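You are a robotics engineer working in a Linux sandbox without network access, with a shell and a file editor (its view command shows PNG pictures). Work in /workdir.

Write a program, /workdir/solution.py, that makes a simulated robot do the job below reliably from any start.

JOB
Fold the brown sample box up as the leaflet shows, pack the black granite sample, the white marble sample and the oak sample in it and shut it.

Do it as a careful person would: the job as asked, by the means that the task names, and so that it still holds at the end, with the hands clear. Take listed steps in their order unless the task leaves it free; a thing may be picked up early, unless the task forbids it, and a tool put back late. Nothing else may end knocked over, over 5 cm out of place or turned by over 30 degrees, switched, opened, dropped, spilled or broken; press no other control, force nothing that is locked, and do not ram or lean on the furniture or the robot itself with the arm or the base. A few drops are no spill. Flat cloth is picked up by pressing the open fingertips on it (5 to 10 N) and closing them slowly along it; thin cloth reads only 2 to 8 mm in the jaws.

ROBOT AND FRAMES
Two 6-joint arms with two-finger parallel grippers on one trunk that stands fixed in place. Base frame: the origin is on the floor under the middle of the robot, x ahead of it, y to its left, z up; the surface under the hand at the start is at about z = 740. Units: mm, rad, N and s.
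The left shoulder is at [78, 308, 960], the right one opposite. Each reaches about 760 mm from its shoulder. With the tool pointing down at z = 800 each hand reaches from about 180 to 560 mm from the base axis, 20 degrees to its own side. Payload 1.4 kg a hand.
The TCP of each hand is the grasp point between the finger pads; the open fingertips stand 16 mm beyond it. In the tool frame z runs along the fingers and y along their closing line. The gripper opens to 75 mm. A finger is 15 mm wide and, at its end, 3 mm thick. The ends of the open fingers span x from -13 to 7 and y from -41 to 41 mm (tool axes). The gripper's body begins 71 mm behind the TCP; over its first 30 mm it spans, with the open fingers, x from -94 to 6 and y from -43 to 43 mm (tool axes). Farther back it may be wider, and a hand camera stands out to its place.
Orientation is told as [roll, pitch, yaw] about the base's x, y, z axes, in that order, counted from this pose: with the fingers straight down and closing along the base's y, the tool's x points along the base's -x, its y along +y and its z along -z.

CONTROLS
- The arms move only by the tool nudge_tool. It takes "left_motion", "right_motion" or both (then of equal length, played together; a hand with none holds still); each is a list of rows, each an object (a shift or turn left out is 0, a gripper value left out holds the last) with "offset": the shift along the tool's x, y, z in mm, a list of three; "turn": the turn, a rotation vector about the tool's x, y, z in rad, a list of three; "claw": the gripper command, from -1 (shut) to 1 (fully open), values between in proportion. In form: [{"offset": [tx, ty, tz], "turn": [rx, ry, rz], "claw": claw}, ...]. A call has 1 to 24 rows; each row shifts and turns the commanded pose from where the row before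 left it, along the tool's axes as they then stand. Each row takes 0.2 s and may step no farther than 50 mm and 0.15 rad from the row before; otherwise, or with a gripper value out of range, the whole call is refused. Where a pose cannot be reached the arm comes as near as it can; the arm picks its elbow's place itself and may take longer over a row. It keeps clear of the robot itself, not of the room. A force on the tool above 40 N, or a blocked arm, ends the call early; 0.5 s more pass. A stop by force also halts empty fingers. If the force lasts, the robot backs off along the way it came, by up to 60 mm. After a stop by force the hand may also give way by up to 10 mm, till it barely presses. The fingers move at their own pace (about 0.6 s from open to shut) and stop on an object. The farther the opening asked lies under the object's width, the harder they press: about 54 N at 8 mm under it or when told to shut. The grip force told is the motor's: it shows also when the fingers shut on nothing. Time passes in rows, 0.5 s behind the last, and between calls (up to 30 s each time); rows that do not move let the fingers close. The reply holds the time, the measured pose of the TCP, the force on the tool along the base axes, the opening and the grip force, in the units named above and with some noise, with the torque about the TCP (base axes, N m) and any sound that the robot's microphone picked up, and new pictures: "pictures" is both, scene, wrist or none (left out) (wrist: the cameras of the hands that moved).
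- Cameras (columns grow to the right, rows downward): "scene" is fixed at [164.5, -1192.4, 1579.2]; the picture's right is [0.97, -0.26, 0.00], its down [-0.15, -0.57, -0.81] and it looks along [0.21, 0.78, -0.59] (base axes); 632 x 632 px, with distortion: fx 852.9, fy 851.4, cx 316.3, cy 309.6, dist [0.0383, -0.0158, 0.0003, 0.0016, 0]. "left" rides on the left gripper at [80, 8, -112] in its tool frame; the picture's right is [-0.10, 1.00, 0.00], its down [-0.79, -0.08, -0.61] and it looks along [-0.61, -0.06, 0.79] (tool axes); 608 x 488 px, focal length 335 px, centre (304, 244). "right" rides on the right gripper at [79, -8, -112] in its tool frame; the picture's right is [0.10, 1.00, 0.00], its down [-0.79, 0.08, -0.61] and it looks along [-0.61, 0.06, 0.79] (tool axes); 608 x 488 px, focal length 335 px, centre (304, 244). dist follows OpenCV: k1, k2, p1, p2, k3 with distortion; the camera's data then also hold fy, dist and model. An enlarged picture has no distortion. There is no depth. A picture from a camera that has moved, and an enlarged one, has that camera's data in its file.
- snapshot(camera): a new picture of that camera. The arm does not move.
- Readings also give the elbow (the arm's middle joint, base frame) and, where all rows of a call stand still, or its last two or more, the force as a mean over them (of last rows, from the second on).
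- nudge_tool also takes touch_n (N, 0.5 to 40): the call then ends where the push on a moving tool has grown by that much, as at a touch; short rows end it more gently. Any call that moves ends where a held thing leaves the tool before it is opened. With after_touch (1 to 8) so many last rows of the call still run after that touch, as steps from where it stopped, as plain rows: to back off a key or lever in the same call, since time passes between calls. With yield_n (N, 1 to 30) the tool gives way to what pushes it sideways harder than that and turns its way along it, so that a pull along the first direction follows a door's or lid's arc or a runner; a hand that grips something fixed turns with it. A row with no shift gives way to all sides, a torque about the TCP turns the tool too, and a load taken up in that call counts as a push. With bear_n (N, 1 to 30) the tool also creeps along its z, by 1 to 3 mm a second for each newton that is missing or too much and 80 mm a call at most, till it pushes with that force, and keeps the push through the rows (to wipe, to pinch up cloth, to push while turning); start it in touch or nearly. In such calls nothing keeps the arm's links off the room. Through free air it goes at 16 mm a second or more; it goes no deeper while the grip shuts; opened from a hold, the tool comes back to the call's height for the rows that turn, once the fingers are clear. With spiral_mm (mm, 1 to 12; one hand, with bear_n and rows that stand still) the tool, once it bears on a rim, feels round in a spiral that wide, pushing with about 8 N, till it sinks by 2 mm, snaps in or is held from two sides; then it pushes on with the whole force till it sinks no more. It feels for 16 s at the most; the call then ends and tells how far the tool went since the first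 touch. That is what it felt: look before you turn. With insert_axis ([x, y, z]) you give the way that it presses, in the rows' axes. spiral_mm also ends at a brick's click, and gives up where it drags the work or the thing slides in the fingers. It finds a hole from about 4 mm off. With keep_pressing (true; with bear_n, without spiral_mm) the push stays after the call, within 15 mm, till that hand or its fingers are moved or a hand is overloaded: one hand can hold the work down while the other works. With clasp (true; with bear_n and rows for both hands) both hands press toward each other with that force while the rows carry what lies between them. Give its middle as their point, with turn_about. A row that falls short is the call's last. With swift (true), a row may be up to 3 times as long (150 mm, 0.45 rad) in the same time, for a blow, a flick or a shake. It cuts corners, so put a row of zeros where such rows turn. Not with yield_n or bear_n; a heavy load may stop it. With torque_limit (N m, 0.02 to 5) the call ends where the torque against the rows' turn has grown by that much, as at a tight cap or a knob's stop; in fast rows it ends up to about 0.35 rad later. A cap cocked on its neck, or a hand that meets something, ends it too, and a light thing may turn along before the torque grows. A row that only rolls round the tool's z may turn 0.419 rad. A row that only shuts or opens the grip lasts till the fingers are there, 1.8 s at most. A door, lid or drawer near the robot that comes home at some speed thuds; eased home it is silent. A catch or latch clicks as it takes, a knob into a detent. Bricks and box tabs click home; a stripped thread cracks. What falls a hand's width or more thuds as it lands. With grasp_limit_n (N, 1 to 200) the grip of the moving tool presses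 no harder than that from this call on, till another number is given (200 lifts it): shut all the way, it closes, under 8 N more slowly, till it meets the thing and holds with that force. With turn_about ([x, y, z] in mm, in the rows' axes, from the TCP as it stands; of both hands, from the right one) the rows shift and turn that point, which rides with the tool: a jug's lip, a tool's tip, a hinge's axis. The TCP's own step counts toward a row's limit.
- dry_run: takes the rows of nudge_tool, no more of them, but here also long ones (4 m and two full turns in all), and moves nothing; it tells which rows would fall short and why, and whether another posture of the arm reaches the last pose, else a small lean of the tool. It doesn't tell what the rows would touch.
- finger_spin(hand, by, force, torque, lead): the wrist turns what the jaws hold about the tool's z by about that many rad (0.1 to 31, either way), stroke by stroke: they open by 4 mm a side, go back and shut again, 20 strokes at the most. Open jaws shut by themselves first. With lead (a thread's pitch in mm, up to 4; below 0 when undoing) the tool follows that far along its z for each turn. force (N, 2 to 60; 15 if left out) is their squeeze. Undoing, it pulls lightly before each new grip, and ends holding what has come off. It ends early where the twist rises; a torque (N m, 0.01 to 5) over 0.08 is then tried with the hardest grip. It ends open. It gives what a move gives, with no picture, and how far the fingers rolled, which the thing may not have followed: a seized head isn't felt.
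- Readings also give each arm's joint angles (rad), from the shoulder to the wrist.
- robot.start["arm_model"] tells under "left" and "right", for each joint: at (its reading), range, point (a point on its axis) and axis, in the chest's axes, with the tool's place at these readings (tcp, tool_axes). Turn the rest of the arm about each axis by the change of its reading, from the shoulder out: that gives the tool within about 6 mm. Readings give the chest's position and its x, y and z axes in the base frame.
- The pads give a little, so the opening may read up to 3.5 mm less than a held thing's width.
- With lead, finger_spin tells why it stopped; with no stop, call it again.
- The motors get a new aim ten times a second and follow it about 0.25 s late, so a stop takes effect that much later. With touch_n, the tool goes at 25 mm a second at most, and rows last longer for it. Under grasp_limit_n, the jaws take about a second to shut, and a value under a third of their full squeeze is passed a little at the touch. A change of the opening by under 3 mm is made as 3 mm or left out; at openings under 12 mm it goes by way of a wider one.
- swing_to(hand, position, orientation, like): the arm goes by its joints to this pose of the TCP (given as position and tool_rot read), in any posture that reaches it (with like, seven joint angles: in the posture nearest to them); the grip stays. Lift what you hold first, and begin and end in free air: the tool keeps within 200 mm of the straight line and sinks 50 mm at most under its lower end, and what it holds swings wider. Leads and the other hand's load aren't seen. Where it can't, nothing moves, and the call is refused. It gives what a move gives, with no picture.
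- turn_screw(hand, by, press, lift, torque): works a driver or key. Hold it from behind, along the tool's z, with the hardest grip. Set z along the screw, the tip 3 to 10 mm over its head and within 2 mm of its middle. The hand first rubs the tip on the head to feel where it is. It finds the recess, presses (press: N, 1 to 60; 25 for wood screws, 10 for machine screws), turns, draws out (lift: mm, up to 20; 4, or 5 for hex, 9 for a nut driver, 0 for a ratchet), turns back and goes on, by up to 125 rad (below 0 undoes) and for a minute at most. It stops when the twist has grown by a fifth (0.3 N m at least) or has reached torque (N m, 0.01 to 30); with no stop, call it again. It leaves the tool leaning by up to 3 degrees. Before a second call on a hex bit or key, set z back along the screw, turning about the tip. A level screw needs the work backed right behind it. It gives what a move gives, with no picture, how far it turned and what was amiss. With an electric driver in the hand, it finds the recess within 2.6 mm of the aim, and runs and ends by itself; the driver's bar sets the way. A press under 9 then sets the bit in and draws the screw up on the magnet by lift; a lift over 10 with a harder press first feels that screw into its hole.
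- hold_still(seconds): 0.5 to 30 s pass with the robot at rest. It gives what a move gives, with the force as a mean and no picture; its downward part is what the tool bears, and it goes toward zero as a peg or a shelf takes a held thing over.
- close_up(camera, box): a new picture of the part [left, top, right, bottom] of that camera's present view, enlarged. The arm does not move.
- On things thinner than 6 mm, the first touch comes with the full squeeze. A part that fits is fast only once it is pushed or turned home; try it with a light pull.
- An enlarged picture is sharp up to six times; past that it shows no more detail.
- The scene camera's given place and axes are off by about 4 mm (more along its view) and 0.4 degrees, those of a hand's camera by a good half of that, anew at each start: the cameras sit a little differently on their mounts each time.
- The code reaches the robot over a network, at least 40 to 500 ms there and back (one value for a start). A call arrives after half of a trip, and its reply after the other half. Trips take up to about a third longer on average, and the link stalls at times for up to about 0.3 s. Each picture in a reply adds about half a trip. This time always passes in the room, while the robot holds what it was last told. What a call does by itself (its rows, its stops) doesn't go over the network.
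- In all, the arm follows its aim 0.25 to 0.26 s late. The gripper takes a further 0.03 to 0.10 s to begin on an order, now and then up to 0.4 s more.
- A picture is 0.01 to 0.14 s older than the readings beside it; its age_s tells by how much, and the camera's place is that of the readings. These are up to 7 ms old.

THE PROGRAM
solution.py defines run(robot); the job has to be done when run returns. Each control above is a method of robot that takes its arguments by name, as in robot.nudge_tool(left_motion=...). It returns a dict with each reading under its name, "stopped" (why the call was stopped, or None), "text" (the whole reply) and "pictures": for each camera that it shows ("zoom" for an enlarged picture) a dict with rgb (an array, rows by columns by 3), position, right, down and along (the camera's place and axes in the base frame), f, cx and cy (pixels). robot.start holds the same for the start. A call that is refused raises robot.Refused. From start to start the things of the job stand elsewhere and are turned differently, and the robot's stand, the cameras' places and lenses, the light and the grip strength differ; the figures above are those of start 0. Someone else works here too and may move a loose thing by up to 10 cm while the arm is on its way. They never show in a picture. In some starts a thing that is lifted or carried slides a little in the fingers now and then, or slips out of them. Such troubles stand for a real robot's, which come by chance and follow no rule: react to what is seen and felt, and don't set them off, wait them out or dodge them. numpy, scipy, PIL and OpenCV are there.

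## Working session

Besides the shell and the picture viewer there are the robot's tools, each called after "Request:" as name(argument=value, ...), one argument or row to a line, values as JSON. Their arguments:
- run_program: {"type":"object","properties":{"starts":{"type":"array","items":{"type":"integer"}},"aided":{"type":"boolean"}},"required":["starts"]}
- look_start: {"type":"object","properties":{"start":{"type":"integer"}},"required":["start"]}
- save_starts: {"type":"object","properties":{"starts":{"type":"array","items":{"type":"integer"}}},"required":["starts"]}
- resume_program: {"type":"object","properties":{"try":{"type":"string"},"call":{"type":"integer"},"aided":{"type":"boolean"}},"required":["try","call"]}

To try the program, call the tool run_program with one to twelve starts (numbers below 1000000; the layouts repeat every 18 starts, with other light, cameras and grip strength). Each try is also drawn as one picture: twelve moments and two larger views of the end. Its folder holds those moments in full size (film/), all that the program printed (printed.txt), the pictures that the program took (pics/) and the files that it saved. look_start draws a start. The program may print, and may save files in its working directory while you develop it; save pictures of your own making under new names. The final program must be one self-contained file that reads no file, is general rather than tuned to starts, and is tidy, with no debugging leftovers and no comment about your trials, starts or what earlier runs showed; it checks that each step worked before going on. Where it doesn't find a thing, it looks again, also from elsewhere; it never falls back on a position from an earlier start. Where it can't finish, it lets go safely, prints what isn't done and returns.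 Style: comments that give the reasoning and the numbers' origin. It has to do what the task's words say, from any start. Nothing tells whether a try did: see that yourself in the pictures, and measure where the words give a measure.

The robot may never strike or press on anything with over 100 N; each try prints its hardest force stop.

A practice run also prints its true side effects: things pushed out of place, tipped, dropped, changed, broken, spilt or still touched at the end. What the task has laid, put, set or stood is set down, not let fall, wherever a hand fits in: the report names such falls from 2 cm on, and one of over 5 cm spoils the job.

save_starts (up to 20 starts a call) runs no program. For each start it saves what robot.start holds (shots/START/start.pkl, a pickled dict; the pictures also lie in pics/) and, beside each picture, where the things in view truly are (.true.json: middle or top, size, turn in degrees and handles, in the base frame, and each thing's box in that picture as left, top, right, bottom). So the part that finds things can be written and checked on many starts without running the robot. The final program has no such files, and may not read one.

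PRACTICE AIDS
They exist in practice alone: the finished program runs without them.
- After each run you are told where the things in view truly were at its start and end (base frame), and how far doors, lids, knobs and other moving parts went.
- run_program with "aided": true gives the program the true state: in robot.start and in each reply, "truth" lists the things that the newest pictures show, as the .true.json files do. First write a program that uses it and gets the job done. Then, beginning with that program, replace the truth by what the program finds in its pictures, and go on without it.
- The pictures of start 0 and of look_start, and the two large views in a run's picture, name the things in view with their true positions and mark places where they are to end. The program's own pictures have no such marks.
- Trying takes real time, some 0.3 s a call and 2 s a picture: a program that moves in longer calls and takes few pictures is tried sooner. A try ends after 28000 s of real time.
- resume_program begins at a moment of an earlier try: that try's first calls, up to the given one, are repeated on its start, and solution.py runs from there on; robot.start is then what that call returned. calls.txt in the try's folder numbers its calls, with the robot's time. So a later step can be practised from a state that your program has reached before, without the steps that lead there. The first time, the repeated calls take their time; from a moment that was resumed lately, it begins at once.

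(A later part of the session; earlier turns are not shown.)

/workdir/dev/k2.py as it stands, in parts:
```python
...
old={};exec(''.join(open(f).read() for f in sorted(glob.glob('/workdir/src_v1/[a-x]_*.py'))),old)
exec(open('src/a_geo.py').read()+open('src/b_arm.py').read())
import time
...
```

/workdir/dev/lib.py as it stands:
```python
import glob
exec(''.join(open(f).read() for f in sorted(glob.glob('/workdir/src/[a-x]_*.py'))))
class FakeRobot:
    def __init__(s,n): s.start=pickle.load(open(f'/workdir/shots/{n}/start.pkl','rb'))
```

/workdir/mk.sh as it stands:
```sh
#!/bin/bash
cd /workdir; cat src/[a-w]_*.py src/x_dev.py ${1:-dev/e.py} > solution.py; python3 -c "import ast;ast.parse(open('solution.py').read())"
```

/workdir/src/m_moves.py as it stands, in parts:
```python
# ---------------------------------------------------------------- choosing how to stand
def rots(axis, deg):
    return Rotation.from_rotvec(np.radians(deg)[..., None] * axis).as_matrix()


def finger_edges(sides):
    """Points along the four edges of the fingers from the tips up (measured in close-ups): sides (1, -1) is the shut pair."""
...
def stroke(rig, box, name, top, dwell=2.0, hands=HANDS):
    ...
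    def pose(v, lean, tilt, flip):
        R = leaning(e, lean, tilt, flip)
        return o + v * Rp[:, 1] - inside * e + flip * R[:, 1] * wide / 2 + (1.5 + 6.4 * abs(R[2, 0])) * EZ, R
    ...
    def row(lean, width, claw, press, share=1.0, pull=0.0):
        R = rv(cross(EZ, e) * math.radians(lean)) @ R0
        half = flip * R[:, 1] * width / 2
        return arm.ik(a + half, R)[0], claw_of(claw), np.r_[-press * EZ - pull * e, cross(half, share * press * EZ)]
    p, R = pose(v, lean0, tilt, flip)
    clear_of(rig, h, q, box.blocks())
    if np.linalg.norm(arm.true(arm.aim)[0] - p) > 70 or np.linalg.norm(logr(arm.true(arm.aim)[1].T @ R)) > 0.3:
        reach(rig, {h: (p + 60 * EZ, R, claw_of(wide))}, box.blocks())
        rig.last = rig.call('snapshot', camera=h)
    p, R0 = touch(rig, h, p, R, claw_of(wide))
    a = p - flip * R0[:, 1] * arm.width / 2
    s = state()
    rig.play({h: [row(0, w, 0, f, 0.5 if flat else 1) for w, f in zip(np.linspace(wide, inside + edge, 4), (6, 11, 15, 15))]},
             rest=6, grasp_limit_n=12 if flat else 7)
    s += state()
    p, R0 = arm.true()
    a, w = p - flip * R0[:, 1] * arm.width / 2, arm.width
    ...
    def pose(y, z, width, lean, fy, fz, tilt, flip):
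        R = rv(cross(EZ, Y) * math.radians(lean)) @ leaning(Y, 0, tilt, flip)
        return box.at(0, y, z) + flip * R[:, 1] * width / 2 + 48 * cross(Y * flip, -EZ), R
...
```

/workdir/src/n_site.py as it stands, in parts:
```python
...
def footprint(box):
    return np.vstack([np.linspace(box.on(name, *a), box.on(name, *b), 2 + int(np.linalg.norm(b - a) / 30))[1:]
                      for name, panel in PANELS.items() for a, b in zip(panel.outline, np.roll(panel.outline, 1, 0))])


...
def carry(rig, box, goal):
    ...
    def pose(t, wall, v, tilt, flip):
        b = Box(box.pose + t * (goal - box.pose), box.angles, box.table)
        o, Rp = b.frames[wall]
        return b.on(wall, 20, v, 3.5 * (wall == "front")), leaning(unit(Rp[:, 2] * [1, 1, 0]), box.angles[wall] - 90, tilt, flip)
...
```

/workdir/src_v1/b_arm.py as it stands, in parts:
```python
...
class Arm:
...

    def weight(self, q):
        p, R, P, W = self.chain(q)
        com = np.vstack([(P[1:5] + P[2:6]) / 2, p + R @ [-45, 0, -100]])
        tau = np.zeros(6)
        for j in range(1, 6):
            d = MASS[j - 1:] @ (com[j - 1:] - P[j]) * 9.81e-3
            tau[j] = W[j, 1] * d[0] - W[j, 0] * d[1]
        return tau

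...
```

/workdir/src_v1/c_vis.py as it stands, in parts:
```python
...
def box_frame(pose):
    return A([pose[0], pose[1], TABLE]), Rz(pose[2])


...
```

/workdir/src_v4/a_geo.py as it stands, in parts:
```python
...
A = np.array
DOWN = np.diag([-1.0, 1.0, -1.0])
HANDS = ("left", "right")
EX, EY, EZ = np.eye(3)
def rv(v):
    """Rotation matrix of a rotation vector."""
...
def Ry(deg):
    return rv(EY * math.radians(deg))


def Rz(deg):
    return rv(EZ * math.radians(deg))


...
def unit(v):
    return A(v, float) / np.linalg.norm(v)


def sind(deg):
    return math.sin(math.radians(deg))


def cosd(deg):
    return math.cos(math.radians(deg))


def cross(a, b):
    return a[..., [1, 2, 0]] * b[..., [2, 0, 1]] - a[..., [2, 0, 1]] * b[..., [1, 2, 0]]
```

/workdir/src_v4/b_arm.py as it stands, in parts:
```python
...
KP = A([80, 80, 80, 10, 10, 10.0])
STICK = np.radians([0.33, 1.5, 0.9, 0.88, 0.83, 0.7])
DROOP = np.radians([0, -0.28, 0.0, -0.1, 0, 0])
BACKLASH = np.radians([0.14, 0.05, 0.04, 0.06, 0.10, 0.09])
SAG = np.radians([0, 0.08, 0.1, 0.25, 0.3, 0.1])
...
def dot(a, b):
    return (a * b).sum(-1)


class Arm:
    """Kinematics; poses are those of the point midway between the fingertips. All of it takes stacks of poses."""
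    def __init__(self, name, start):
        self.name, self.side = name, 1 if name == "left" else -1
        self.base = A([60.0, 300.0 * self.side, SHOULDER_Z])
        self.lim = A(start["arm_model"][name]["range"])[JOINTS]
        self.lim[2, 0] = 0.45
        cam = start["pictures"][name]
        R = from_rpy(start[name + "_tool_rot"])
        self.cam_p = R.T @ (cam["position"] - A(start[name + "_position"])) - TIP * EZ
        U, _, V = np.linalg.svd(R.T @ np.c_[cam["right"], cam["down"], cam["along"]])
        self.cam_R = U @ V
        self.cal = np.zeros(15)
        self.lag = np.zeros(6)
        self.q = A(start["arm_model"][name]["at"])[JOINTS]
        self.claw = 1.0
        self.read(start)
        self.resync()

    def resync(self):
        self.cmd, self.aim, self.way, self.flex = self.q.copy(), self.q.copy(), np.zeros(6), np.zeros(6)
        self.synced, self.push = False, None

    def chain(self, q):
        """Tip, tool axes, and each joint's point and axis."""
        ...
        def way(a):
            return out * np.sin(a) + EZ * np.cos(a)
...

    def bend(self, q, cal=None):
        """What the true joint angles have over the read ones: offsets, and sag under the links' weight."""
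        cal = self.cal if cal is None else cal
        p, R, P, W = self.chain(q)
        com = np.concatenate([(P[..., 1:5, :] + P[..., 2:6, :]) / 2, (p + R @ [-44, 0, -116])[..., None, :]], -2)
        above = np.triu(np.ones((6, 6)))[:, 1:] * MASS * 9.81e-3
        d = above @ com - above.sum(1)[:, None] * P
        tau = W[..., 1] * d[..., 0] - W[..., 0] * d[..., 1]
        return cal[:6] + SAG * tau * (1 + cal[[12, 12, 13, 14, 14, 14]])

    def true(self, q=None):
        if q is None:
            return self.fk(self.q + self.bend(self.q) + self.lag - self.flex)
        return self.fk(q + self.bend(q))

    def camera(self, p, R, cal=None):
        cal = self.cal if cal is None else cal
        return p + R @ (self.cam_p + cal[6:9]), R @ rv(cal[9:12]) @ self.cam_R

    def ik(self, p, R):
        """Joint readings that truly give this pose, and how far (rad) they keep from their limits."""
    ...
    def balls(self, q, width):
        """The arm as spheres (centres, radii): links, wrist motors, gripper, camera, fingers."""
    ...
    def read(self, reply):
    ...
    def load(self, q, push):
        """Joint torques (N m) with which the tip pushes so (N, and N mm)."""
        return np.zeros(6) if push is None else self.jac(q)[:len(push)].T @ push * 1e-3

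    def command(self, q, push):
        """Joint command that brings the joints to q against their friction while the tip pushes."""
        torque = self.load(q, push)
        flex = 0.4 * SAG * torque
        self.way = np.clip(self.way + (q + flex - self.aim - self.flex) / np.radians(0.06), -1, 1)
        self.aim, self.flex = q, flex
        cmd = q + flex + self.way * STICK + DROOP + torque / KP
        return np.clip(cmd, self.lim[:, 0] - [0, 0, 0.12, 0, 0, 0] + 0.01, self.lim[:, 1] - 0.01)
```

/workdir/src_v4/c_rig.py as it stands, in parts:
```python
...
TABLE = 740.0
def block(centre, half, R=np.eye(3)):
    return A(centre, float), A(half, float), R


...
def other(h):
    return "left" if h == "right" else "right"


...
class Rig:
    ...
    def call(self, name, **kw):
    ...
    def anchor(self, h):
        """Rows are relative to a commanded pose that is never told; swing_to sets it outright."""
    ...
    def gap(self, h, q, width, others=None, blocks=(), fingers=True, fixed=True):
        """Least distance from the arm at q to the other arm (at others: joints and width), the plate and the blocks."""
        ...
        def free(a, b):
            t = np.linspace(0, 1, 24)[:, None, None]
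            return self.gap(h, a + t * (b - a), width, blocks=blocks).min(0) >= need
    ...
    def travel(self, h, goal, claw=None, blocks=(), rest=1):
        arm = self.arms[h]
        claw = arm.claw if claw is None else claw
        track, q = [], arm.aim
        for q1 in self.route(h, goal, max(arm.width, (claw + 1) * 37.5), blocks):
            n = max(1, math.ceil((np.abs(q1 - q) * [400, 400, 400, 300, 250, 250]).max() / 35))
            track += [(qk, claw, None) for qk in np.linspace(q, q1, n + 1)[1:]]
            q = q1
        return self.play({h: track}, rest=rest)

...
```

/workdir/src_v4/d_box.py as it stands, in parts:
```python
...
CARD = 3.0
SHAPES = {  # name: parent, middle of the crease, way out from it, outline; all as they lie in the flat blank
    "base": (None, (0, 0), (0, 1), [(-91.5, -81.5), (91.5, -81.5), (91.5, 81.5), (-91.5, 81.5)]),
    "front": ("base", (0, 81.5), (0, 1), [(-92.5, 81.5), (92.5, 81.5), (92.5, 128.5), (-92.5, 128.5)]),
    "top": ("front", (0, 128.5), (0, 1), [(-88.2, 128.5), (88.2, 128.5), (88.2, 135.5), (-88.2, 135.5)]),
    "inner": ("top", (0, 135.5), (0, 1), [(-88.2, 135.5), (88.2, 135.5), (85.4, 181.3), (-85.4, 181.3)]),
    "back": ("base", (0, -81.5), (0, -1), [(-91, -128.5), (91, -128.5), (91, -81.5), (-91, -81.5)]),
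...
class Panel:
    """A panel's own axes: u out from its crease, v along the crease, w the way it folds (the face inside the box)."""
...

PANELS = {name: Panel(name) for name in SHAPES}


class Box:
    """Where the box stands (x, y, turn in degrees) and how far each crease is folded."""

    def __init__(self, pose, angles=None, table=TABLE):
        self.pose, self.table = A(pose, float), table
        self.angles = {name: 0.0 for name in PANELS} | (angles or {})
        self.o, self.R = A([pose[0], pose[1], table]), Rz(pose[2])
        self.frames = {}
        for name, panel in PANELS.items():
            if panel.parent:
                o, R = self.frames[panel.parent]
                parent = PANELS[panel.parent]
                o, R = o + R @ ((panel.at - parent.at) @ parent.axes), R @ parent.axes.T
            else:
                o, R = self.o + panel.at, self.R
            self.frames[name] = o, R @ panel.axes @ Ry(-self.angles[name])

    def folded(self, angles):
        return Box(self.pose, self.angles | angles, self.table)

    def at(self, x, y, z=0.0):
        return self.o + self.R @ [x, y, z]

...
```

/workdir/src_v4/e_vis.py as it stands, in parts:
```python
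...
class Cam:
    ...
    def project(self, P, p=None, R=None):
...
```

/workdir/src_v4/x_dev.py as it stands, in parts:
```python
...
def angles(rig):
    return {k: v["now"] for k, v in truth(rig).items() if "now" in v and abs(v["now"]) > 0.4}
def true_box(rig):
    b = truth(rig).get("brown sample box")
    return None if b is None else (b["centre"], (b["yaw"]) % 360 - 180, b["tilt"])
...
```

View /workdir/dev/a.png

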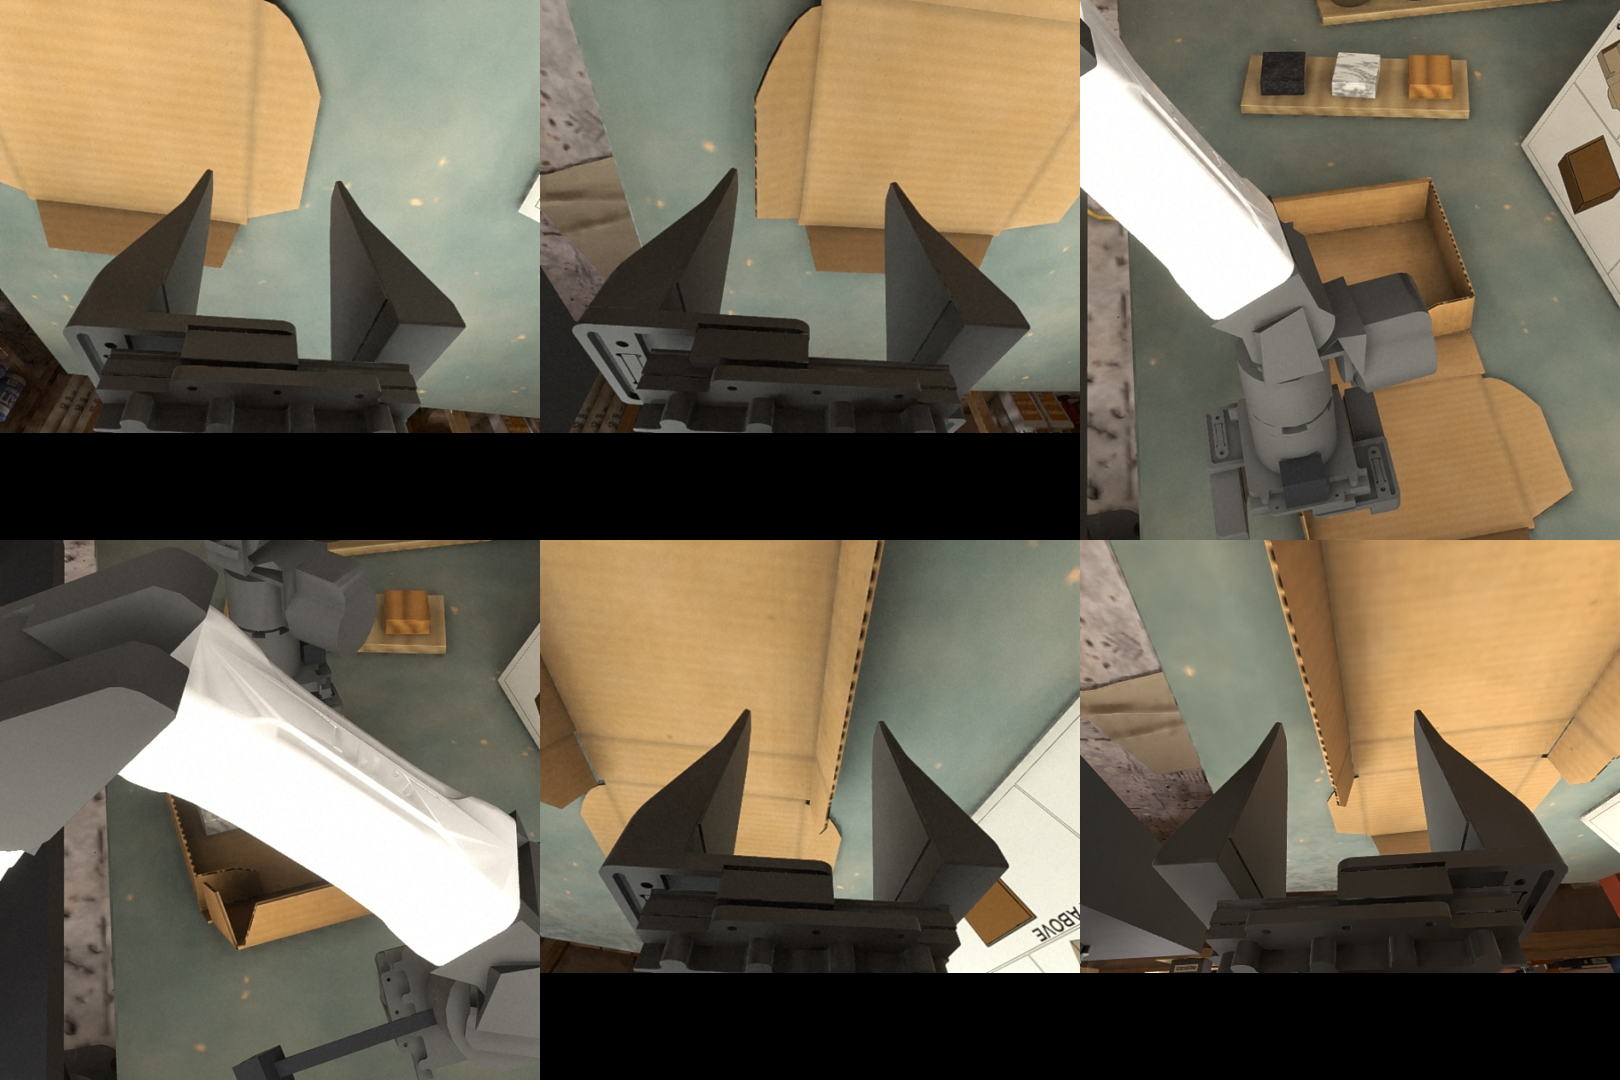

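Request:
save_starts(
  starts=[18,19,20,21,22,23,24,25,26,27,28,29,30,31,32,33,34,35],
)

```text
shots/18: start.pkl, pics/000_scene.true.json, pics/000_right.true.json, pics/000_left.true.json
shots/19: start.pkl, pics/000_scene.true.json, pics/000_right.true.json, pics/000_left.true.json
shots/20: start.pkl, pics/000_scene.true.json, pics/000_right.true.json, pics/000_left.true.json
shots/21: start.pkl, pics/000_scene.true.json, pics/000_right.true.json, pics/000_left.true.json
shots/22: start.pkl, pics/000_scene.true.json, pics/000_right.true.json, pics/000_left.true.json
shots/23: start.pkl, pics/000_scene.true.json, pics/000_right.true.json, pics/000_left.true.json
shots/24: start.pkl, pics/000_scene.true.json, pics/000_right.true.json, pics/000_left.true.json
shots/25: start.pkl, pics/000_scene.true.json, pics/000_right.true.json, pics/000_left.true.json
shots/26: start.pkl, pics/000_scene.true.json, pics/000_right.true.json, pics/000_left.true.json
shots/27: start.pkl, pics/000_scene.true.json, pics/000_right.true.json, pics/000_left.true.json
shots/28: start.pkl, pics/000_scene.true.json, pics/000_right.true.json, pics/000_left.true.json
shots/29: start.pkl, pics/000_scene.true.json, pics/000_right.true.json, pics/000_left.true.json
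shots/30: start.pkl, pics/000_scene.true.json, pics/000_right.true.json, pics/000_left.true.json
shots/31: start.pkl, pics/000_scene.true.json, pics/000_right.true.json, pics/000_left.true.json
shots/32: start.pkl, pics/000_scene.true.json, pics/000_right.true.json, pics/000_left.true.json
shots/33: start.pkl, pics/000_scene.true.json, pics/000_right.true.json, pics/000_left.true.json
shots/34: start.pkl, pics/000_scene.true.json, pics/000_right.true.json, pics/000_left.true.json
shots/35: start.pkl, pics/000_scene.true.json, pics/000_right.true.json, pics/000_left.true.json
```

```bash
cd /workdir && cp -r src src_v5 && cat > dev/c1.py <<'E'
exec(open('/workdir/dev/lib.py').read())
import json
names=set()
for n in range(36):
    s=FakeRobot(n).start
    T={t['name']:t for f in glob.glob(f'shots/{n}/pics/*.true.json') for t in json.load(open(f))['things']}
    names|=set(T)
    b=T['brown sample box']; box=Box([*b['centre'][:2],b['yaw']%360-180])
    out=[]
    for k in ('scene','right'):
        cam=Cam(s['pictures'][k]); f=cv2.GaussianBlur(cam.rgb.astype(np.float32),(0,0),1)+8
        c=np.log(f[...,0]/f[...,2]); g=np.log(f[...,1]**2/f[...,0]/f[...,2])
        def m(P):
            uv=cam.project(P).astype(int); ok=(uv>=0).all(1)&(uv<A(c.shape[::-1])).all(1)
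            if k!='scene': ok&=uv[:,1]<190
            uv=uv[ok]
            return [round(float(np.median(x[uv[:,1],uv[:,0]])),2) for x in (c,np.log(f[...,0]/f[...,1]))]+[int(np.median(f[uv[:,1],uv[:,0],1]))] if len(uv) else None
        P=A([box.at(x,y,3) for x in range(-60,61,10) for y in range(-250,140,10)])
        Q=A([box.at(x,y,0) for x in (170,180) for y in range(-300,100,10)]+[box.at(x,y,0) for x in (-175,-185) for y in range(0,180,10)])
        out+=[m(P),m(Q)]
    print(n,*out,A(s['pictures']['scene']['position']).round())
print([x for x in names if 'brown' not in x])
E
python3 dev/c1.py
```

```text
0 [0.42, 0.15, 168] [-0.13, -0.13, 145] [0.43, 0.16, 207] [-0.07, -0.08, 177] [  164. -1192.  1579.]
1 [0.6, 0.24, 150] [0.02, -0.02, 138] [0.57, 0.23, 167] None [  22. -759. 1452.]
2 [0.69, 0.27, 177] [0.13, 0.02, 181] [0.64, 0.23, 176] None [ -312. -1168.  1910.]
3 [0.42, 0.14, 193] [-0.08, -0.1, 191] [0.48, 0.19, 177] [-0.07, -0.09, 122] [ 216.  825. 1565.]
4 [0.47, 0.19, 165] [-0.11, -0.09, 150] [0.44, 0.18, 186] [-0.13, -0.12, 146] [  215. -1063.  1491.]
5 [0.63, 0.26, 122] [0.04, -0.03, 132] [0.56, 0.22, 164] [-0.02, -0.06, 164] [  87. -693. 1516.]
6 [0.66, 0.28, 196] [0.13, 0.03, 185] [0.65, 0.26, 162] [0.1, -0.0, 131] [ 360.  674. 1558.]
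7 [0.57, 0.24, 162] [0.03, -0.02, 160] [0.51, 0.21, 184] [-0.06, -0.07, 182] [ 362.  568. 1704.]
8 [0.59, 0.23, 156] [0.02, -0.03, 169] [0.61, 0.24, 162] [0.05, -0.03, 161] [-124. -706. 1507.]
9 [0.3, 0.09, 153] [-0.21, -0.15, 151] [0.52, 0.18, 143] [-0.04, -0.09, 155] [-262. -503. 1479.]
10 [0.56, 0.23, 203] [-0.0, -0.04, 202] [0.58, 0.25, 189] None [-163. -970. 1616.]
11 [0.48, 0.16, 168] [-0.08, -0.12, 153] [0.42, 0.14, 196] [-0.14, -0.15, 164] [ 157. -594. 1605.]
12 [0.62, 0.23, 151] [0.03, -0.06, 155] [0.65, 0.25, 199] [0.09, -0.02, 160] [  23. -658. 1380.]
13 [0.67, 0.27, 176] [0.09, -0.0, 165] [0.59, 0.22, 188] None [ -15. -762. 1493.]
14 [0.42, 0.14, 180] [-0.12, -0.13, 169] [0.43, 0.16, 172] [-0.12, -0.11, 137] [  70.  526. 1634.]
15 [0.71, 0.28, 177] [0.2, 0.03, 169] [0.65, 0.23, 153] [0.11, -0.02, 115] [ 426.  639. 1476.]
16 [0.68, 0.25, 147] [0.1, -0.03, 141] [0.61, 0.21, 167] [0.05, -0.06, 134] [ 288. -693. 1479.]
17 [0.41, 0.14, 200] [-0.08, -0.09, 179] None [-0.11, -0.12, 194] [  99.  770. 1941.]
18 [0.6, 0.21, 193] [0.05, -0.05, 178] [0.66, 0.24, 169] [0.08, -0.04, 162] [-131. -717. 1412.]
19 [0.58, 0.19, 163] [0.02, -0.07, 143] [0.64, 0.23, 161] [0.05, -0.08, 135] [ 152. -778. 1493.]
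20 [0.58, 0.23, 133] [-0.01, -0.03, 142] [0.58, 0.25, 170] None [ -28. -726. 1320.]
21 [0.56, 0.23, 156] [-0.01, -0.02, 152] [0.51, 0.2, 182] [-0.05, -0.07, 110] [  80. -509. 1516.]
22 [0.55, 0.2, 168] [-0.01, -0.08, 158] [0.55, 0.18, 217] [-0.0, -0.1, 170] [ 412. -693. 1451.]
23 [0.58, 0.22, 130] [-0.0, -0.06, 146] [0.61, 0.22, 142] [0.01, -0.06, 157] [  -5. -626. 1538.]
24 [0.46, 0.18, 172] [-0.1, -0.1, 165] [0.55, 0.24, 187] [0.0, -0.04, 149] [-214. -941. 1595.]
25 [0.63, 0.25, 137] [0.06, -0.02, 117] [0.67, 0.26, 140] [0.07, -0.03, 149] [ 196.  193. 1831.]
26 [0.5, 0.17, 161] [-0.05, -0.07, 166] [0.6, 0.22, 170] [0.04, -0.05, 169] [-167. -720. 1463.]
27 [0.08, 0.05, 152] [0.06, 0.01, 151] [0.71, 0.29, 153] [0.11, -0.0, 161] [ -652. -1109.  1801.]
28 [0.54, 0.21, 194] [-0.02, -0.07, 185] [0.49, 0.18, 157] None [  -79. -1475.  1681.]
29 [0.43, 0.15, 163] [-0.14, -0.13, 145] [0.48, 0.18, 193] [-0.07, -0.11, 165] [ 189. -716. 1469.]
30 [0.55, 0.22, 136] [-0.04, -0.07, 152] [0.56, 0.21, 148] [-0.04, -0.08, 157] [ 108. -506. 1594.]
31 [0.62, 0.22, 137] [0.02, -0.07, 130] [0.6, 0.22, 157] None [  70. -961. 1848.]
32 [0.42, 0.15, 189] [-0.09, -0.09, 180] [0.5, 0.2, 185] [-0.03, -0.06, 154] [  15.  515. 1605.]
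33 [0.56, 0.22, 186] [0.04, -0.03, 192] [0.59, 0.23, 188] [0.08, -0.02, 141] [ 340. 1002. 1571.]
34 [0.63, 0.25, 112] [0.04, -0.04, 105] [0.6, 0.23, 174] [0.06, -0.04, 133] [ 103. -976. 1640.]
35 [0.51, 0.2, 160] [-0.04, -0.06, 144] None [0.02, -0.02, 183] [ -23. -896. 1712.]
['green plug', 'white marble sample', 'oak sample', 'black granite sample', 'blue plug', 'box leaflet', 'sample board']
```

```bash
cd /workdir && python3 - <<'E'
exec(open('/workdir/dev/lib.py').read())
import json
for n in (0,5,14,16):
    T={t['name']:t for f in glob.glob(f'shots/{n}/pics/*.true.json') for t in json.load(open(f))['things']}
    print(T.get('box leaflet'))
FINGER=A([(6.5,0,0),(6.5,3,0),(-6.2,0,0),(-6.2,3,0),(-49,0,-49),(-49,12,-49),(6.5,0,-80),(6.5,22,-65),(6.5,22,-80)],float)
ims=[]
for n,h,f,w in ((0,'right',None,75),(3,'left',None,75),(16,'right','runs/061_start16/pics/325_right.png',62),(9,'right',None,75)):
    s=FakeRobot(n).start; arm=Arm(h,s); cam=Cam(s['pictures'][h],arm.cam_p,arm.cam_R)
    im=cam.rgb[...,::-1].copy() if f is None else cv2.imread(f)
    print(arm.cam_p,cam.f,cam.c,cam.dist)
    for sg in (1,-1):
        uv=cam.project((FINGER+[0,w/2,0])*[1,sg,1])
        cv2.polylines(im,[cv2.convexHull(uv.astype(np.int32))],True,(0,255,0),1)
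    ims.append(im)
cv2.imwrite('dev/a.png',np.vstack([np.hstack(ims[:2]),np.hstack(ims[2:])]))
E
```

```text
None
None
None
None
[  79.    -7.9 -129.5] [335.4 335.4] [304. 244.] None
[  79.7    7.  -128.3] [335.4 335.4] [304. 244.] None
[  79.3   -7.9 -129.3] [335.4 335.4] [304. 244.] None
[  79.1   -8.4 -129.5] [335.4 335.4] [304. 244.] None
```

View /workdir/dev/a.png

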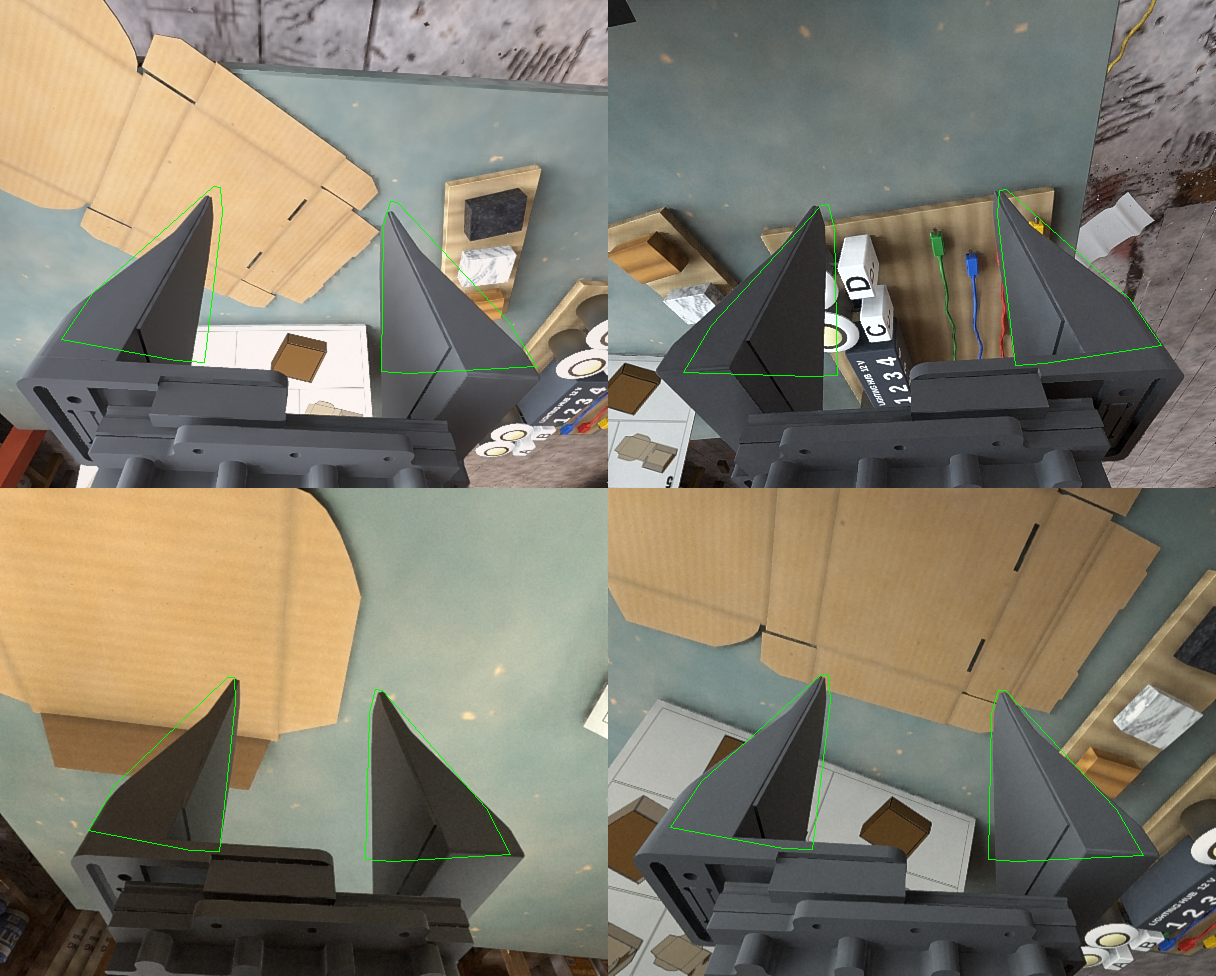

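```bash
cd /workdir && python3 - <<'E'
import json,glob
for n in range(36):
    T={t['name']:t for f in glob.glob(f'shots/{n}/pics/*.true.json') for t in json.load(open(f))['things']}
    if 'box leaflet' in T: print(n,T.get('box leaflet'))
E
grep -n "leaflet" runs/063_start14/printed.txt | head -3; tail -5 runs/061_start16/calls.txt | cut -c1-200
```

```text
26 {'name': 'box leaflet', 'centre': [593.0, -263.0, 873.0], 'size': [420.0, 193.0, 265.0], 'yaw': -107.0, 'tilt': 0, 'foot_top_z': [740.0, 1005.0], 'box': [0, 278, 240, 488]}
27 {'name': 'box leaflet', 'centre': [621.0, -235.0, 873.0], 'size': [420.0, 193.0, 265.0], 'yaw': -109.0, 'tilt': 0, 'foot_top_z': [740.0, 1005.0], 'box': [0, 281, 150, 488]}
415 844.1 s close_up
416 846.5 s nudge_tool
417 846.5 s close_up
418 857.1 s hold_still
419 857.2 s close_up
```

```bash
cd /workdir && python3 - <<'E'
import re
p='src/b_arm.py'; s=open(p).read()
s=s.replace('''STICK = np.radians([0.33, 1.5, 0.9, 0.88, 0.83, 0.7])
DROOP = np.radians([0, -0.28, 0.0, -0.1, 0, 0])
''','''STICK = np.radians([0.35, 0.5, 0.45, 0.8, 0.8, 0.75])
STICK_PER_NM = np.radians([0, 0.09, 0.09, 0.38, 0.2, 0])
DROOP = np.radians([0, -0.1, 0, 0, 0, 0])
''')
s=s.replace('''        self.synced, self.push = False, None
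''','''        self.trim = np.zeros((2, 6))
        self.synced, self.push = False, None
''')
s=s.replace('''    def bend(self, q, cal=None):
        """What the true joint angles have over the read ones: offsets, and sag under the links' weight."""
        cal = self.cal if cal is None else cal
        p, R, P, W = self.chain(q)
''','''    def weight(self, q):
        """The torques (N m) of the links' weight."""
        p, R, P, W = self.chain(q)
''')
s=s.replace('''        tau = W[..., 1] * d[..., 0] - W[..., 0] * d[..., 1]
        return cal[:6] + SAG * tau * (1 + cal[[12, 12, 13, 14, 14, 14]])
''','''        return W[..., 1] * d[..., 0] - W[..., 0] * d[..., 1]

    def bend(self, q, cal=None):
        """What the true joint angles have over the read ones: offsets, and sag under the links' weight."""
        cal = self.cal if cal is None else cal
        return cal[:6] + SAG * self.weight(q) * (1 + cal[[12, 12, 13, 14, 14, 14]])
''')
s=s.replace('''        cmd = q + flex + self.way * STICK + DROOP + torque / KP
''','''        stick = STICK + STICK_PER_NM * np.abs(torque - self.weight(q))
        trim = (self.trim[0] * (1 - self.way) + self.trim[1] * (1 + self.way)) / 2
        cmd = q + flex + self.way * stick + trim + DROOP + torque / KP
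''')
s+='''
    def learn(self):
        """At rest in free air: what a joint lacks of its aim it will lack again nearby, when it goes the same way."""
        lack = np.clip(self.aim - self.q, -0.015, 0.015)
        self.trim += np.outer([1, 1], lack) * np.where(np.outer([-1, 1], self.way) > -0.5, 1, 0.3)
        self.aim = self.aim - lack
'''
open(p,'w').write(s)

p='src/d_box.py'; s=open(p).read()
s=s.replace('''            self.frames[name] = o, R @ panel.axes @ Ry(-self.angles[name])
''','''            self.frames[name] = o, R @ panel.axes @ Ry(-self.angles[name])
        self.origins, self.axes = (A(part) for part in zip(*self.frames.values()))
''')
s=s.replace('''    def __init__(self, pose, angles=None, table=TABLE):
        self.pose, self.table = A(pose, float), table
''','''    def __init__(self, pose, angles=None):
        self.pose = A(pose, float)
''').replace("A([pose[0], pose[1], table])","A([pose[0], pose[1], TABLE])").replace(", self.table)",")").replace("self.table","TABLE")
s=s.replace('''PANELS = {name: Panel(name) for name in SHAPES}
''','''PANELS = {name: Panel(name) for name in SHAPES}
NAMES = list(PANELS)
''')
open(p,'w').write(s)
p='src/n_site.py'; s=open(p).read()
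s=s.replace(", box.table)",")").replace("box.table","TABLE").replace("b.table","TABLE")
open(p,'w').write(s)
p='src/a_geo.py'; s=open(p).read()
s=s.replace('''    return A(v, float) / np.linalg.norm(v)
''','''    return v / (np.linalg.norm(v, axis=-1, keepdims=True) + 1e-12)
''')
open(p,'w').write(s)
p='src/c_rig.py'; s=open(p).read()
s=s.replace('''        track, q = [], arm.aim
''','''        track, q = [], arm.aim
        arm.trim *= 0.5
''')
open(p,'w').write(s)
E
cat > src/e_vis.py <<'E'


# ---------------------------------------------------------------- pictures
# Corners of a finger, from the middle of its tip's inner edge, and the gripper's body in the right hand's picture.
FINGER_HULL = A([(6.5, 0, 0), (6.5, 3, 0), (-6.2, 0, 0), (-93, 0, -67), (6.5, 0, -87), (6.5, 22, -65), (6.5, 26, -90)])
BODY_IN_PICTURE = A([(15, 372), (285, 358), (295, 400), (500, 400), (500, 488), (15, 488)])
CARD_OVER_TABLE = 0.565  # in log(red / blue); a camera's colour cast shifts both alike


class View:
    """A picture from a hand's camera, and where that camera stood."""

    def __init__(self, rig, h):
        picture = rig.call("snapshot", camera=h)["pictures"][h]
        self.arm, self.mate = rig.arms[h], rig.arms[other(h)]
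        self.rgb, self.f, self.centre = picture["rgb"], picture["f"], A([picture["cx"], picture["cy"]])
        self.q, self.width = self.arm.q + self.arm.lag, self.arm.width
        self.mate_q, self.mate_width = self.mate.q, self.mate.width
        self.place()

    def place(self):
        """Place the camera by the arm's calibration as it now is, and mark what the robot itself hides."""
        self.tip, R = self.arm.true(self.q)
        self.p, self.R = self.arm.camera(self.tip, R)
        hidden = np.zeros(self.rgb.shape[:2], np.uint8)
        cv2.fillPoly(hidden, [BODY_IN_PICTURE if self.arm.side < 0 else BODY_IN_PICTURE * [-1, 1] + [608, 0]], 1)
        for side in (1, -1):
            corners = self.project(self.tip + ((FINGER_HULL + [0, self.width / 2, 0]) * [1, side, 1]) @ R.T)
            cv2.fillConvexPoly(hidden, cv2.convexHull(corners.astype(np.int32)), 1)
        for centre, radius in zip(*self.mate.balls(self.mate_q, self.mate_width)):
            depth = (centre - self.p) @ self.R[:, 2]
            if depth > 30:
                cv2.circle(hidden, self.project(centre).astype(int), int((radius + 5) * self.f / depth), 1, -1)
        self.open = 1 - cv2.dilate(hidden, np.ones((13, 13), np.uint8))
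        colour = cv2.GaussianBlur(self.rgb.astype(np.float32), (0, 0), 0.7) + 8
        self.log = np.log(colour)
        self.warmth = self.log[..., 0] - self.log[..., 2]
        self.brown = colour[..., 0] - colour[..., 2] * math.exp(self.arm.cast)
        self.card = np.clip((self.warmth - self.arm.cast - CARD_OVER_TABLE / 2) / 0.12, -1, 1) * self.open

    def project(self, P):
        d = (P - self.p) @ self.R
        return self.centre + self.f * d[..., :2] / np.maximum(d[..., 2:], 1e-3)

    def at(self, field, P):
        """A field's pixels at points of the room; 0 outside the picture."""
        u, v = np.moveaxis(np.clip(self.project(P), -1, 2000).astype(int), -1, 0)
        inside = (u > 0) & (v > 0) & (u < field.shape[1]) & (v < field.shape[0])
        return field[v * inside, u * inside] * inside.reshape(inside.shape + (1,) * (field.ndim - 2))

    def move(self, shift, turn):
        self.p, self.R = self.tip + shift + rv(turn) @ (self.p - self.tip), rv(turn) @ self.R


def pose_grid(*ranges):
    return np.stack(np.meshgrid(*ranges, indexing="ij"), -1).reshape(-1, len(ranges)).astype(float)


def placed(poses, P):
    """Points of a thing at the origin, for each of a stack of poses (x, y, degrees)."""
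    flat = P.reshape(-1, 3) @ np.swapaxes(rots(EZ, poses[:, 2]), 1, 2) + (poses * [1, 1, 0])[:, None]
    return flat.reshape(len(poses), *P.shape)


def search(parts, poses, step, size):
    """The pose at which outlines best part a colour from its surroundings, from coarse to fine, and its score.

    parts: (view, field that is +1 on the colour and -1 off it, outline points, their outward normals).
    """
    while True:
        score = 0
        for view, field, P, N in parts:
            k = max(1, int(step / 6))
            points = np.vstack([P[::k] - step * N[::k], P[::k] + step * N[::k]])
            signs = np.repeat([k, -k], len(points) // 2)
            score = score + np.concatenate([view.at(field, placed(some, points)) @ signs
                                            for some in np.array_split(poses, 1 + len(poses) // 1000)])
        if step < 4:
            return poses[score.argmax()], score.max()
        step /= 2
        near = pose_grid(*[(-1, 0, 1)] * 3) * [step, step, math.degrees(step / size)]
        poses = np.unique((poses[np.argsort(-score)[:int(4 * step)], None] + near).reshape(-1, 3).round(3), axis=0)


# ---------------------------------------------------------------- seeing the box
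def edge_points():
    """Every 6 mm round each panel: the panel, the panel whose crease this is (0 at a cut edge), place, outward normal."""
    rows = []
    for k, (name, panel) in enumerate(PANELS.items()):
        creases = [(j, p) for j, p in enumerate(PANELS.values()) if p.parent == name or (j == k and p.parent)]
        for a, b in zip(panel.outline, np.roll(panel.outline, -1, 0)):
            length, t = np.linalg.norm(b - a), unit(b - a)
            n = A([t[1], -t[0]]) * np.sign(A([t[1], -t[0]]) @ (a - panel.outline.mean(0)))
            for s in np.linspace(3, length - 3, max(1, int(length / 6))):
                u, v = a + s * t
                crease = 0
                for j, p in creases:
                    uj, vj, _ = (panel.at + panel.axes @ [u, v, 0] - p.at) @ p.axes
                    if abs(uj) < 0.8 and p.lo[1] < vj < p.hi[1]:
                        crease = j
                tab = name == "inner" and n[0] > 0.9 and 33.5 < abs(v) < 67
                rows.append((k, crease, u + 3.2 * tab, v, 0, *n, 0))
    rows = A(rows)
    return rows[:, 0].astype(int), rows[:, 1].astype(int), rows[:, 2:5], rows[:, 5:]


def half_planes(outline):
    hull = cv2.convexHull(outline.astype(np.float32))[:, 0].astype(float)
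    t = unit(np.roll(hull, -1, 0) - hull)
    n = np.c_[t[:, 1], -t[:, 0]]
    n *= np.sign(dot(n, hull - hull.mean(0)))[:, None]
    return np.resize(np.c_[n, -dot(n, hull)], (8, 3))


def lineage(name):
    return [name] + lineage(PANELS[name].parent) if PANELS[name].parent else []


EDGE_PANEL, EDGE_CREASE, EDGE_AT, EDGE_OUT = edge_points()
BOUNDS = A([half_planes(panel.outline) for panel in PANELS.values()])
MOVES_WITH = A([[crease in lineage(name) for crease in NAMES] for name in NAMES])


def first_hit(box, eye, P, own):
    """How far along the rays from the eye to P (1 at P) a panel other than their own is met; inf if none is."""
    e = np.einsum("kij,ki->kj", box.axes, eye - box.origins)[:, None]
    d = (P - eye) @ box.axes
    t = -e[..., 2] / (d[..., 2] + 1e-9)
    hit = e + t[..., None] * d
    hit[..., 2] = 1
    inside = ((hit @ np.swapaxes(BOUNDS, 1, 2)).max(-1) < 0.5) & (t > 0)
    inside[own, np.arange(len(P))] = False
    return np.where(inside, t, np.inf).min(0)


class Edges:
    """The edge points of some panels (a mask) as a view should show them."""

    def __init__(self, view, box, panels=np.full(len(NAMES), True)):
        i = np.nonzero(panels[EDGE_PANEL])[0]
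        self.view, self.panel = view, EDGE_PANEL[i]
        axes = box.axes[self.panel]
        middle = box.origins[self.panel] + np.einsum("nij,nj->ni", axes, EDGE_AT[i])
        self.N, normal, ray = np.einsum("nij,nj->ni", axes, EDGE_OUT[i]), axes[..., 2], middle - view.p
        aside = unit(cross(cross(normal, self.N), ray))
        aside *= np.sign(dot(aside, self.N))[:, None]
        self.backed = first_hit(box, view.p, middle + 5 * aside, self.panel) < np.inf
        # Against the table the brown ends with the face that is turned to the camera, for a cut edge is dark.
        dark_line = self.backed & (dot(self.N, ray) < 0)
        self.P = middle - (CARD / 2 * np.sign(dot(normal, ray)) * ~dark_line)[:, None] * normal
        self.uv = view.project(self.P)
        self.n = unit(view.project(self.P + aside) - self.uv)
        self.on_card = np.maximum(view.at(view.card, self.P - 3 * self.N), view.at(view.card, self.P - 3 * self.N - 3 * aside))
        covered = first_hit(box, view.p, self.P - aside, self.panel) < 1 - 4 / np.linalg.norm(ray, axis=1)
        crease = EDGE_CREASE[i] > 0
        self.seen = ~covered & ~(crease & self.backed) & (view.at(view.open, self.P + 3 * aside) > 0) & (view.at(view.open, self.P - 3 * aside) > 0)

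    def match(self, reach):
        """For the seen points: the strongest step in brown within reach (pixels), and how far out it lies."""
        uv, n, view = self.uv[self.seen], self.n[self.seen], self.view
        s = np.arange(-reach - 1, reach + 1.01, 0.5)
        q = (uv[:, None] + s[:, None] * n[:, None] - 0.5)[..., ::-1].transpose(2, 0, 1)
        value = map_coordinates(view.brown, q, order=1, mode="nearest")
        step, s = (value[:, :-4] - value[:, 4:]) / (value.max(1, keepdims=True).clip(0) + 25), s[2:-2]
        step = np.where(self.backed[self.seen, None], np.abs(step), step) * map_coordinates(view.open, q, order=0)[:, 2:-2]
        step *= 1 - 0.3 * (s / reach) ** 2
        best = step.max(1)
        w = np.maximum(0, step - 0.6 * best[:, None]) * (np.abs(s - s[step.argmax(1)][:, None]) < 2)
        return best, dot(w, s) / (w.sum(1) + 1e-9)

    def support(self, reach=2.5):
        """For each point: up to 1 where the picture shows the edge, below 0 where it doesn't or shows no card."""
        out = 2.0 * np.minimum(self.on_card, 0)
        out[self.seen] += np.clip(self.match(reach)[0] / 0.08 - 1, -1, 1)
        return out


def refine(views, box, spread, slack, reaches=(6, 4, 3, 2.5, 2.5)):
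    """Fit the box to the pictures' edges (Gauss-Newton). Gives the box and the information matrix of the pictures.

    spread: how far its pose and its angles may be off; slack: how far each camera may be. The cameras stay where it puts them.
    """
    prior = np.concatenate([spread, *slack]) ** -2.0
    x, n = np.zeros(len(prior)), len(spread)
    start = np.r_[box.pose, list(box.angles.values())]
    for reach in reaches:
        H, g = np.zeros((len(x), len(x))), -prior * x
        for k, view in enumerate(views):
            e = Edges(view, box)
            strength, off = e.match(reach)
            P, uv, normal = e.P[e.seen], e.uv[e.seen], e.n[e.seen]
            depth = (P - view.p) @ view.R[:, 2]
            G = np.c_[normal * view.f, -dot(normal, uv - view.centre)] @ view.R.T / depth[:, None]
            J = np.zeros((len(P), len(x)))
            J[:, :2], J[:, 2] = G[:, :2], np.radians(cross(P - box.o, G)[:, 2])
            J[:, 3:n] = np.radians(dot(cross(P[:, None] - box.origins, G[:, None]), -box.axes[..., 1])) * MOVES_WITH[e.panel[e.seen]]
            J[:, n + 6 * k:n + 6 * k + 6] = -np.c_[G, cross(P - view.tip, G)]
            noise = np.where(e.backed[e.seen], 3.0, 1.0)
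            w = (strength > 0.07) / (noise ** 2 + (off / max(0.6, reach / 4)) ** 2)
            H, g = H + (J.T * w) @ J, g + J.T @ (w * off)
        step = np.linalg.solve(H + np.diag(prior), g)
        x += step
        box = Box((start + x[:n])[:3], dict(zip(NAMES, (start + x[:n])[3:])))
        for k, view in enumerate(views):
            view.move(*step[n + 6 * k:n + 6 * k + 6].reshape(2, 3))
    return box, H


def viewpoints(rig, h, target, distances, blocks, steepest=45, n=2500):
    """Postures from which a hand's camera has the target in the part of its picture that the fingers leave free."""
    arm, rng = rig.arms[h], rig.rng
    ray = A([-sind(20), 0, cosd(20)])
    R = rots(EZ, rng.uniform(0, 360, n)) @ rots(EY, steepest * rng.uniform(0, 1, n) ** 0.5) @ rots(EZ, rng.uniform(0, 360, n)) @ DOWN @ Ry(20)
    eye = target - rng.uniform(*distances, (n, 1)) * (R @ ray)
    tip = eye - R @ arm.cam_p
    q, room = arm.ik(tip, R)
    q = q[(room > 0.1) & (tip[:, 2] > TABLE + 70)]
    return q[rig.gap(h, q, 75, (), [block([0, 0, TABLE], [2000, 2000, 30]), *blocks]) > 25]
E
cat > src/f_survey.py <<'E'


# ---------------------------------------------------------------- the first look round
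def rest_pose(rig, h):
    arm = rig.arms[h]
    return arm.ik(A([270, 380 * arm.side, 900.0]), Rz(20 * arm.side) @ DOWN)[0]


def look_from(rig, h, q, blocks=()):
    rig.travel(h, q, 1.0, blocks, rest=2)
    return View(rig, h)


def high_views(rig, h):
    arm, views = rig.arms[h], []
    for inward, pitch in ((0, 0), (45, 0), (40, 28), (0, 28)):
        turn = Rz(-arm.side * inward - 8 * (h == "right"))
        q, room = arm.ik(arm.base + turn @ [255 + pitch, 0, 0] + np.arange(30, -60, -5)[:, None] * EZ, turn @ Ry(-pitch) @ DOWN)
        views.append(look_from(rig, h, q[np.argmax(room > 0.05)]))
    return views
E
python3 - <<'E'
import re
p='/workdir/src/m_moves.py'; s=open(p).read()
s=re.sub(r'def rest_pose.*?\n\n\n','',s,flags=re.S,count=1)
s=re.sub(r'def rots.*?\n\n\n','',s,flags=re.S,count=1)
open(p,'w').write(s)
p='/workdir/src/n_site.py'; s=open(p).read()
s=re.sub(r'def placed.*?\n\n\n','',s,flags=re.S,count=1)
open(p,'w').write(s)
open('/workdir/src/a_geo.py','a').write('''

def rots(axis, deg):
    return Rotation.from_rotvec(np.radians(deg)[..., None] * axis).as_matrix()
''')
p='/workdir/src/b_arm.py'; s=open(p).read()
s=s.replace("        self.cal = np.zeros(15)\n","        self.cal, self.cast = np.zeros(15), 0.0\n")
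open(p,'w').write(s)
E
cat > dev/t3.py <<'E'
exec(open('/workdir/dev/lib.py').read())
rig=Rig(FakeRobot(0))
for h in HANDS:
    arm=rig.arms[h]
    for inward, pitch in ((0, 0), (45, 0), (40, 28), (0, 28)):
        turn = Rz(-arm.side * inward - 8 * (h == "right"))
        q, room = arm.ik(arm.base + turn @ [255 + pitch, 0, 0] + np.arange(30, -60, -5)[:, None] * EZ, turn @ Ry(-pitch) @ DOWN)
        k=np.argmax(room>.05); print(h,k,room[k],np.degrees(q[k]),arm.camera(*arm.true(q[k]))[0])
    for t in ((433,-248),(280,-180),(505,-66),(350,0)):
        q=viewpoints(rig,h,A([*t,TABLE]),(220,380),[]); print(t,len(q),np.degrees(q.min(0)),np.degrees(q.max(0)))
print(len(EDGE_AT))
E
python3 dev/t3.py
```

```text
left 0 0.1108916802224269 [-0.   5.6 91.8 81.6 90.  -0. ] [ 234.9  306.6 1117.8]
left 0 0.1108916802224269 [45.   5.6 91.8 81.6 90.   0. ] [ 188.4  181.  1117.8]
left 0 0.6085267258009188 [ 40.  -15.6 113.4  53.1  90.   -0. ] [ 180.9  207.1 1065.2]
left 0 0.608526725800919 [ -0.  -15.6 113.4  53.1  90.   -0. ] [ 212.3  306.6 1065.2]
(433, -248) 127 [  27.3   24.6   31.8  -15.2   35.6 -112.2] [ 81.   74.9 119.   66.6 138.2 110.8]
(280, -180) 292 [  25.7   -5.5   33.   -22.2   28.3 -112.2] [ 95.7  68.8 139.9  81.7 132.6 112.2]
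(505, -66) 311 [   6.5    6.4   31.9  -26.2   28.6 -111.9] [ 76.   73.  142.3  79.2 150.6 112. ]
(350, 0) 554 [  -5.2  -41.3   48.   -24.4   28.7 -111.9] [ 87.5  60.8 159.9  82.2 133.9 111.9]
right 0 0.11089168022242668 [-8.   5.6 91.8 81.6 90.   0. ] [ 233.2 -332.3 1119.5]
right 0 0.1108916802224269 [37.   5.6 91.8 81.6 90.  -0. ] [ 205.3 -200.4 1119.5]
right 0 0.608526725800919 [ 32.  -15.6 113.4  53.1  90.   -0. ] [ 193.5 -225.9 1067.2]
right 0 0.6085267258009188 [ -8.  -15.6 113.4  53.1  90.   -0. ] [ 209.9 -329.  1067.2]
(433, -248) 702 [ -49.9  -45.3   54.6  -25.7   30.6 -112.2] [ 67.3  61.  168.5  82.2 143.5 112.2]
(280, -180) 722 [ -84.   -80.3   79.6   15.9   45.1 -112.2] [113.8  52.6 161.8  82.3 130.2 112.2]
(505, -66) 469 [ -12.   -14.2   34.1  -32.6   29.6 -111.8] [ 70.4  70.1 161.6  82.1 152.1 111.8]
(350, 0) 539 [  -6.4  -32.8   45.6  -36.1   33.5 -111.8] [ 88.9  61.6 163.9  82.3 135.2 112.2]
907
```

```bash
cd /workdir && cat >> src/f_survey.py <<'E'


def close_views(rig, h, box, taken):
    """Pictures of the blank from postures that differ as much as they can from one another."""
    views = []
    beyond = [block([footprint(box)[:, 0].max() + 510, 0, TABLE], [500, 2000, 270])]
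    for y in (60, -40, -200, 60, -120, 0):
        q = viewpoints(rig, h, box.at(0, y), (230, 340), beyond)
        if len(q):
            apart = np.linalg.norm((q[:, None] - A([view.q for view in taken + views])) * [1, 1, 1, 1, 1.5, 0.6], axis=2).min(1)
            views.append(look_from(rig, h, q[np.argsort(apart)[len(q) * 9 // 10]], beyond))
    return views
E
cat > dev/e.py <<'E'
def dump(views):
    return [dict(h=v.arm.name, png=cv2.imencode('.png', v.rgb)[1], f=v.f, centre=v.centre, q=v.q, width=v.width, mate_q=v.mate_q, mate_width=v.mate_width) for v in views]
def run(robot):
    rig = Rig(robot)
    for h in HANDS: rig.anchor(h)
    c, th, _ = true_box(rig)
    box = Box([c[0], c[1], th])
    views = {}
    for h in HANDS:
        views[h] = high_views(rig, h)
    for h in HANDS:
        views[h] += close_views(rig, h, box, views[h])
        rig.travel(h, rest_pose(rig, h))
    pickle.dump((dump(views['left'] + views['right']), box.pose), open('views.pkl', 'wb'))
E
./mk.sh
```

```text
(no output)
```

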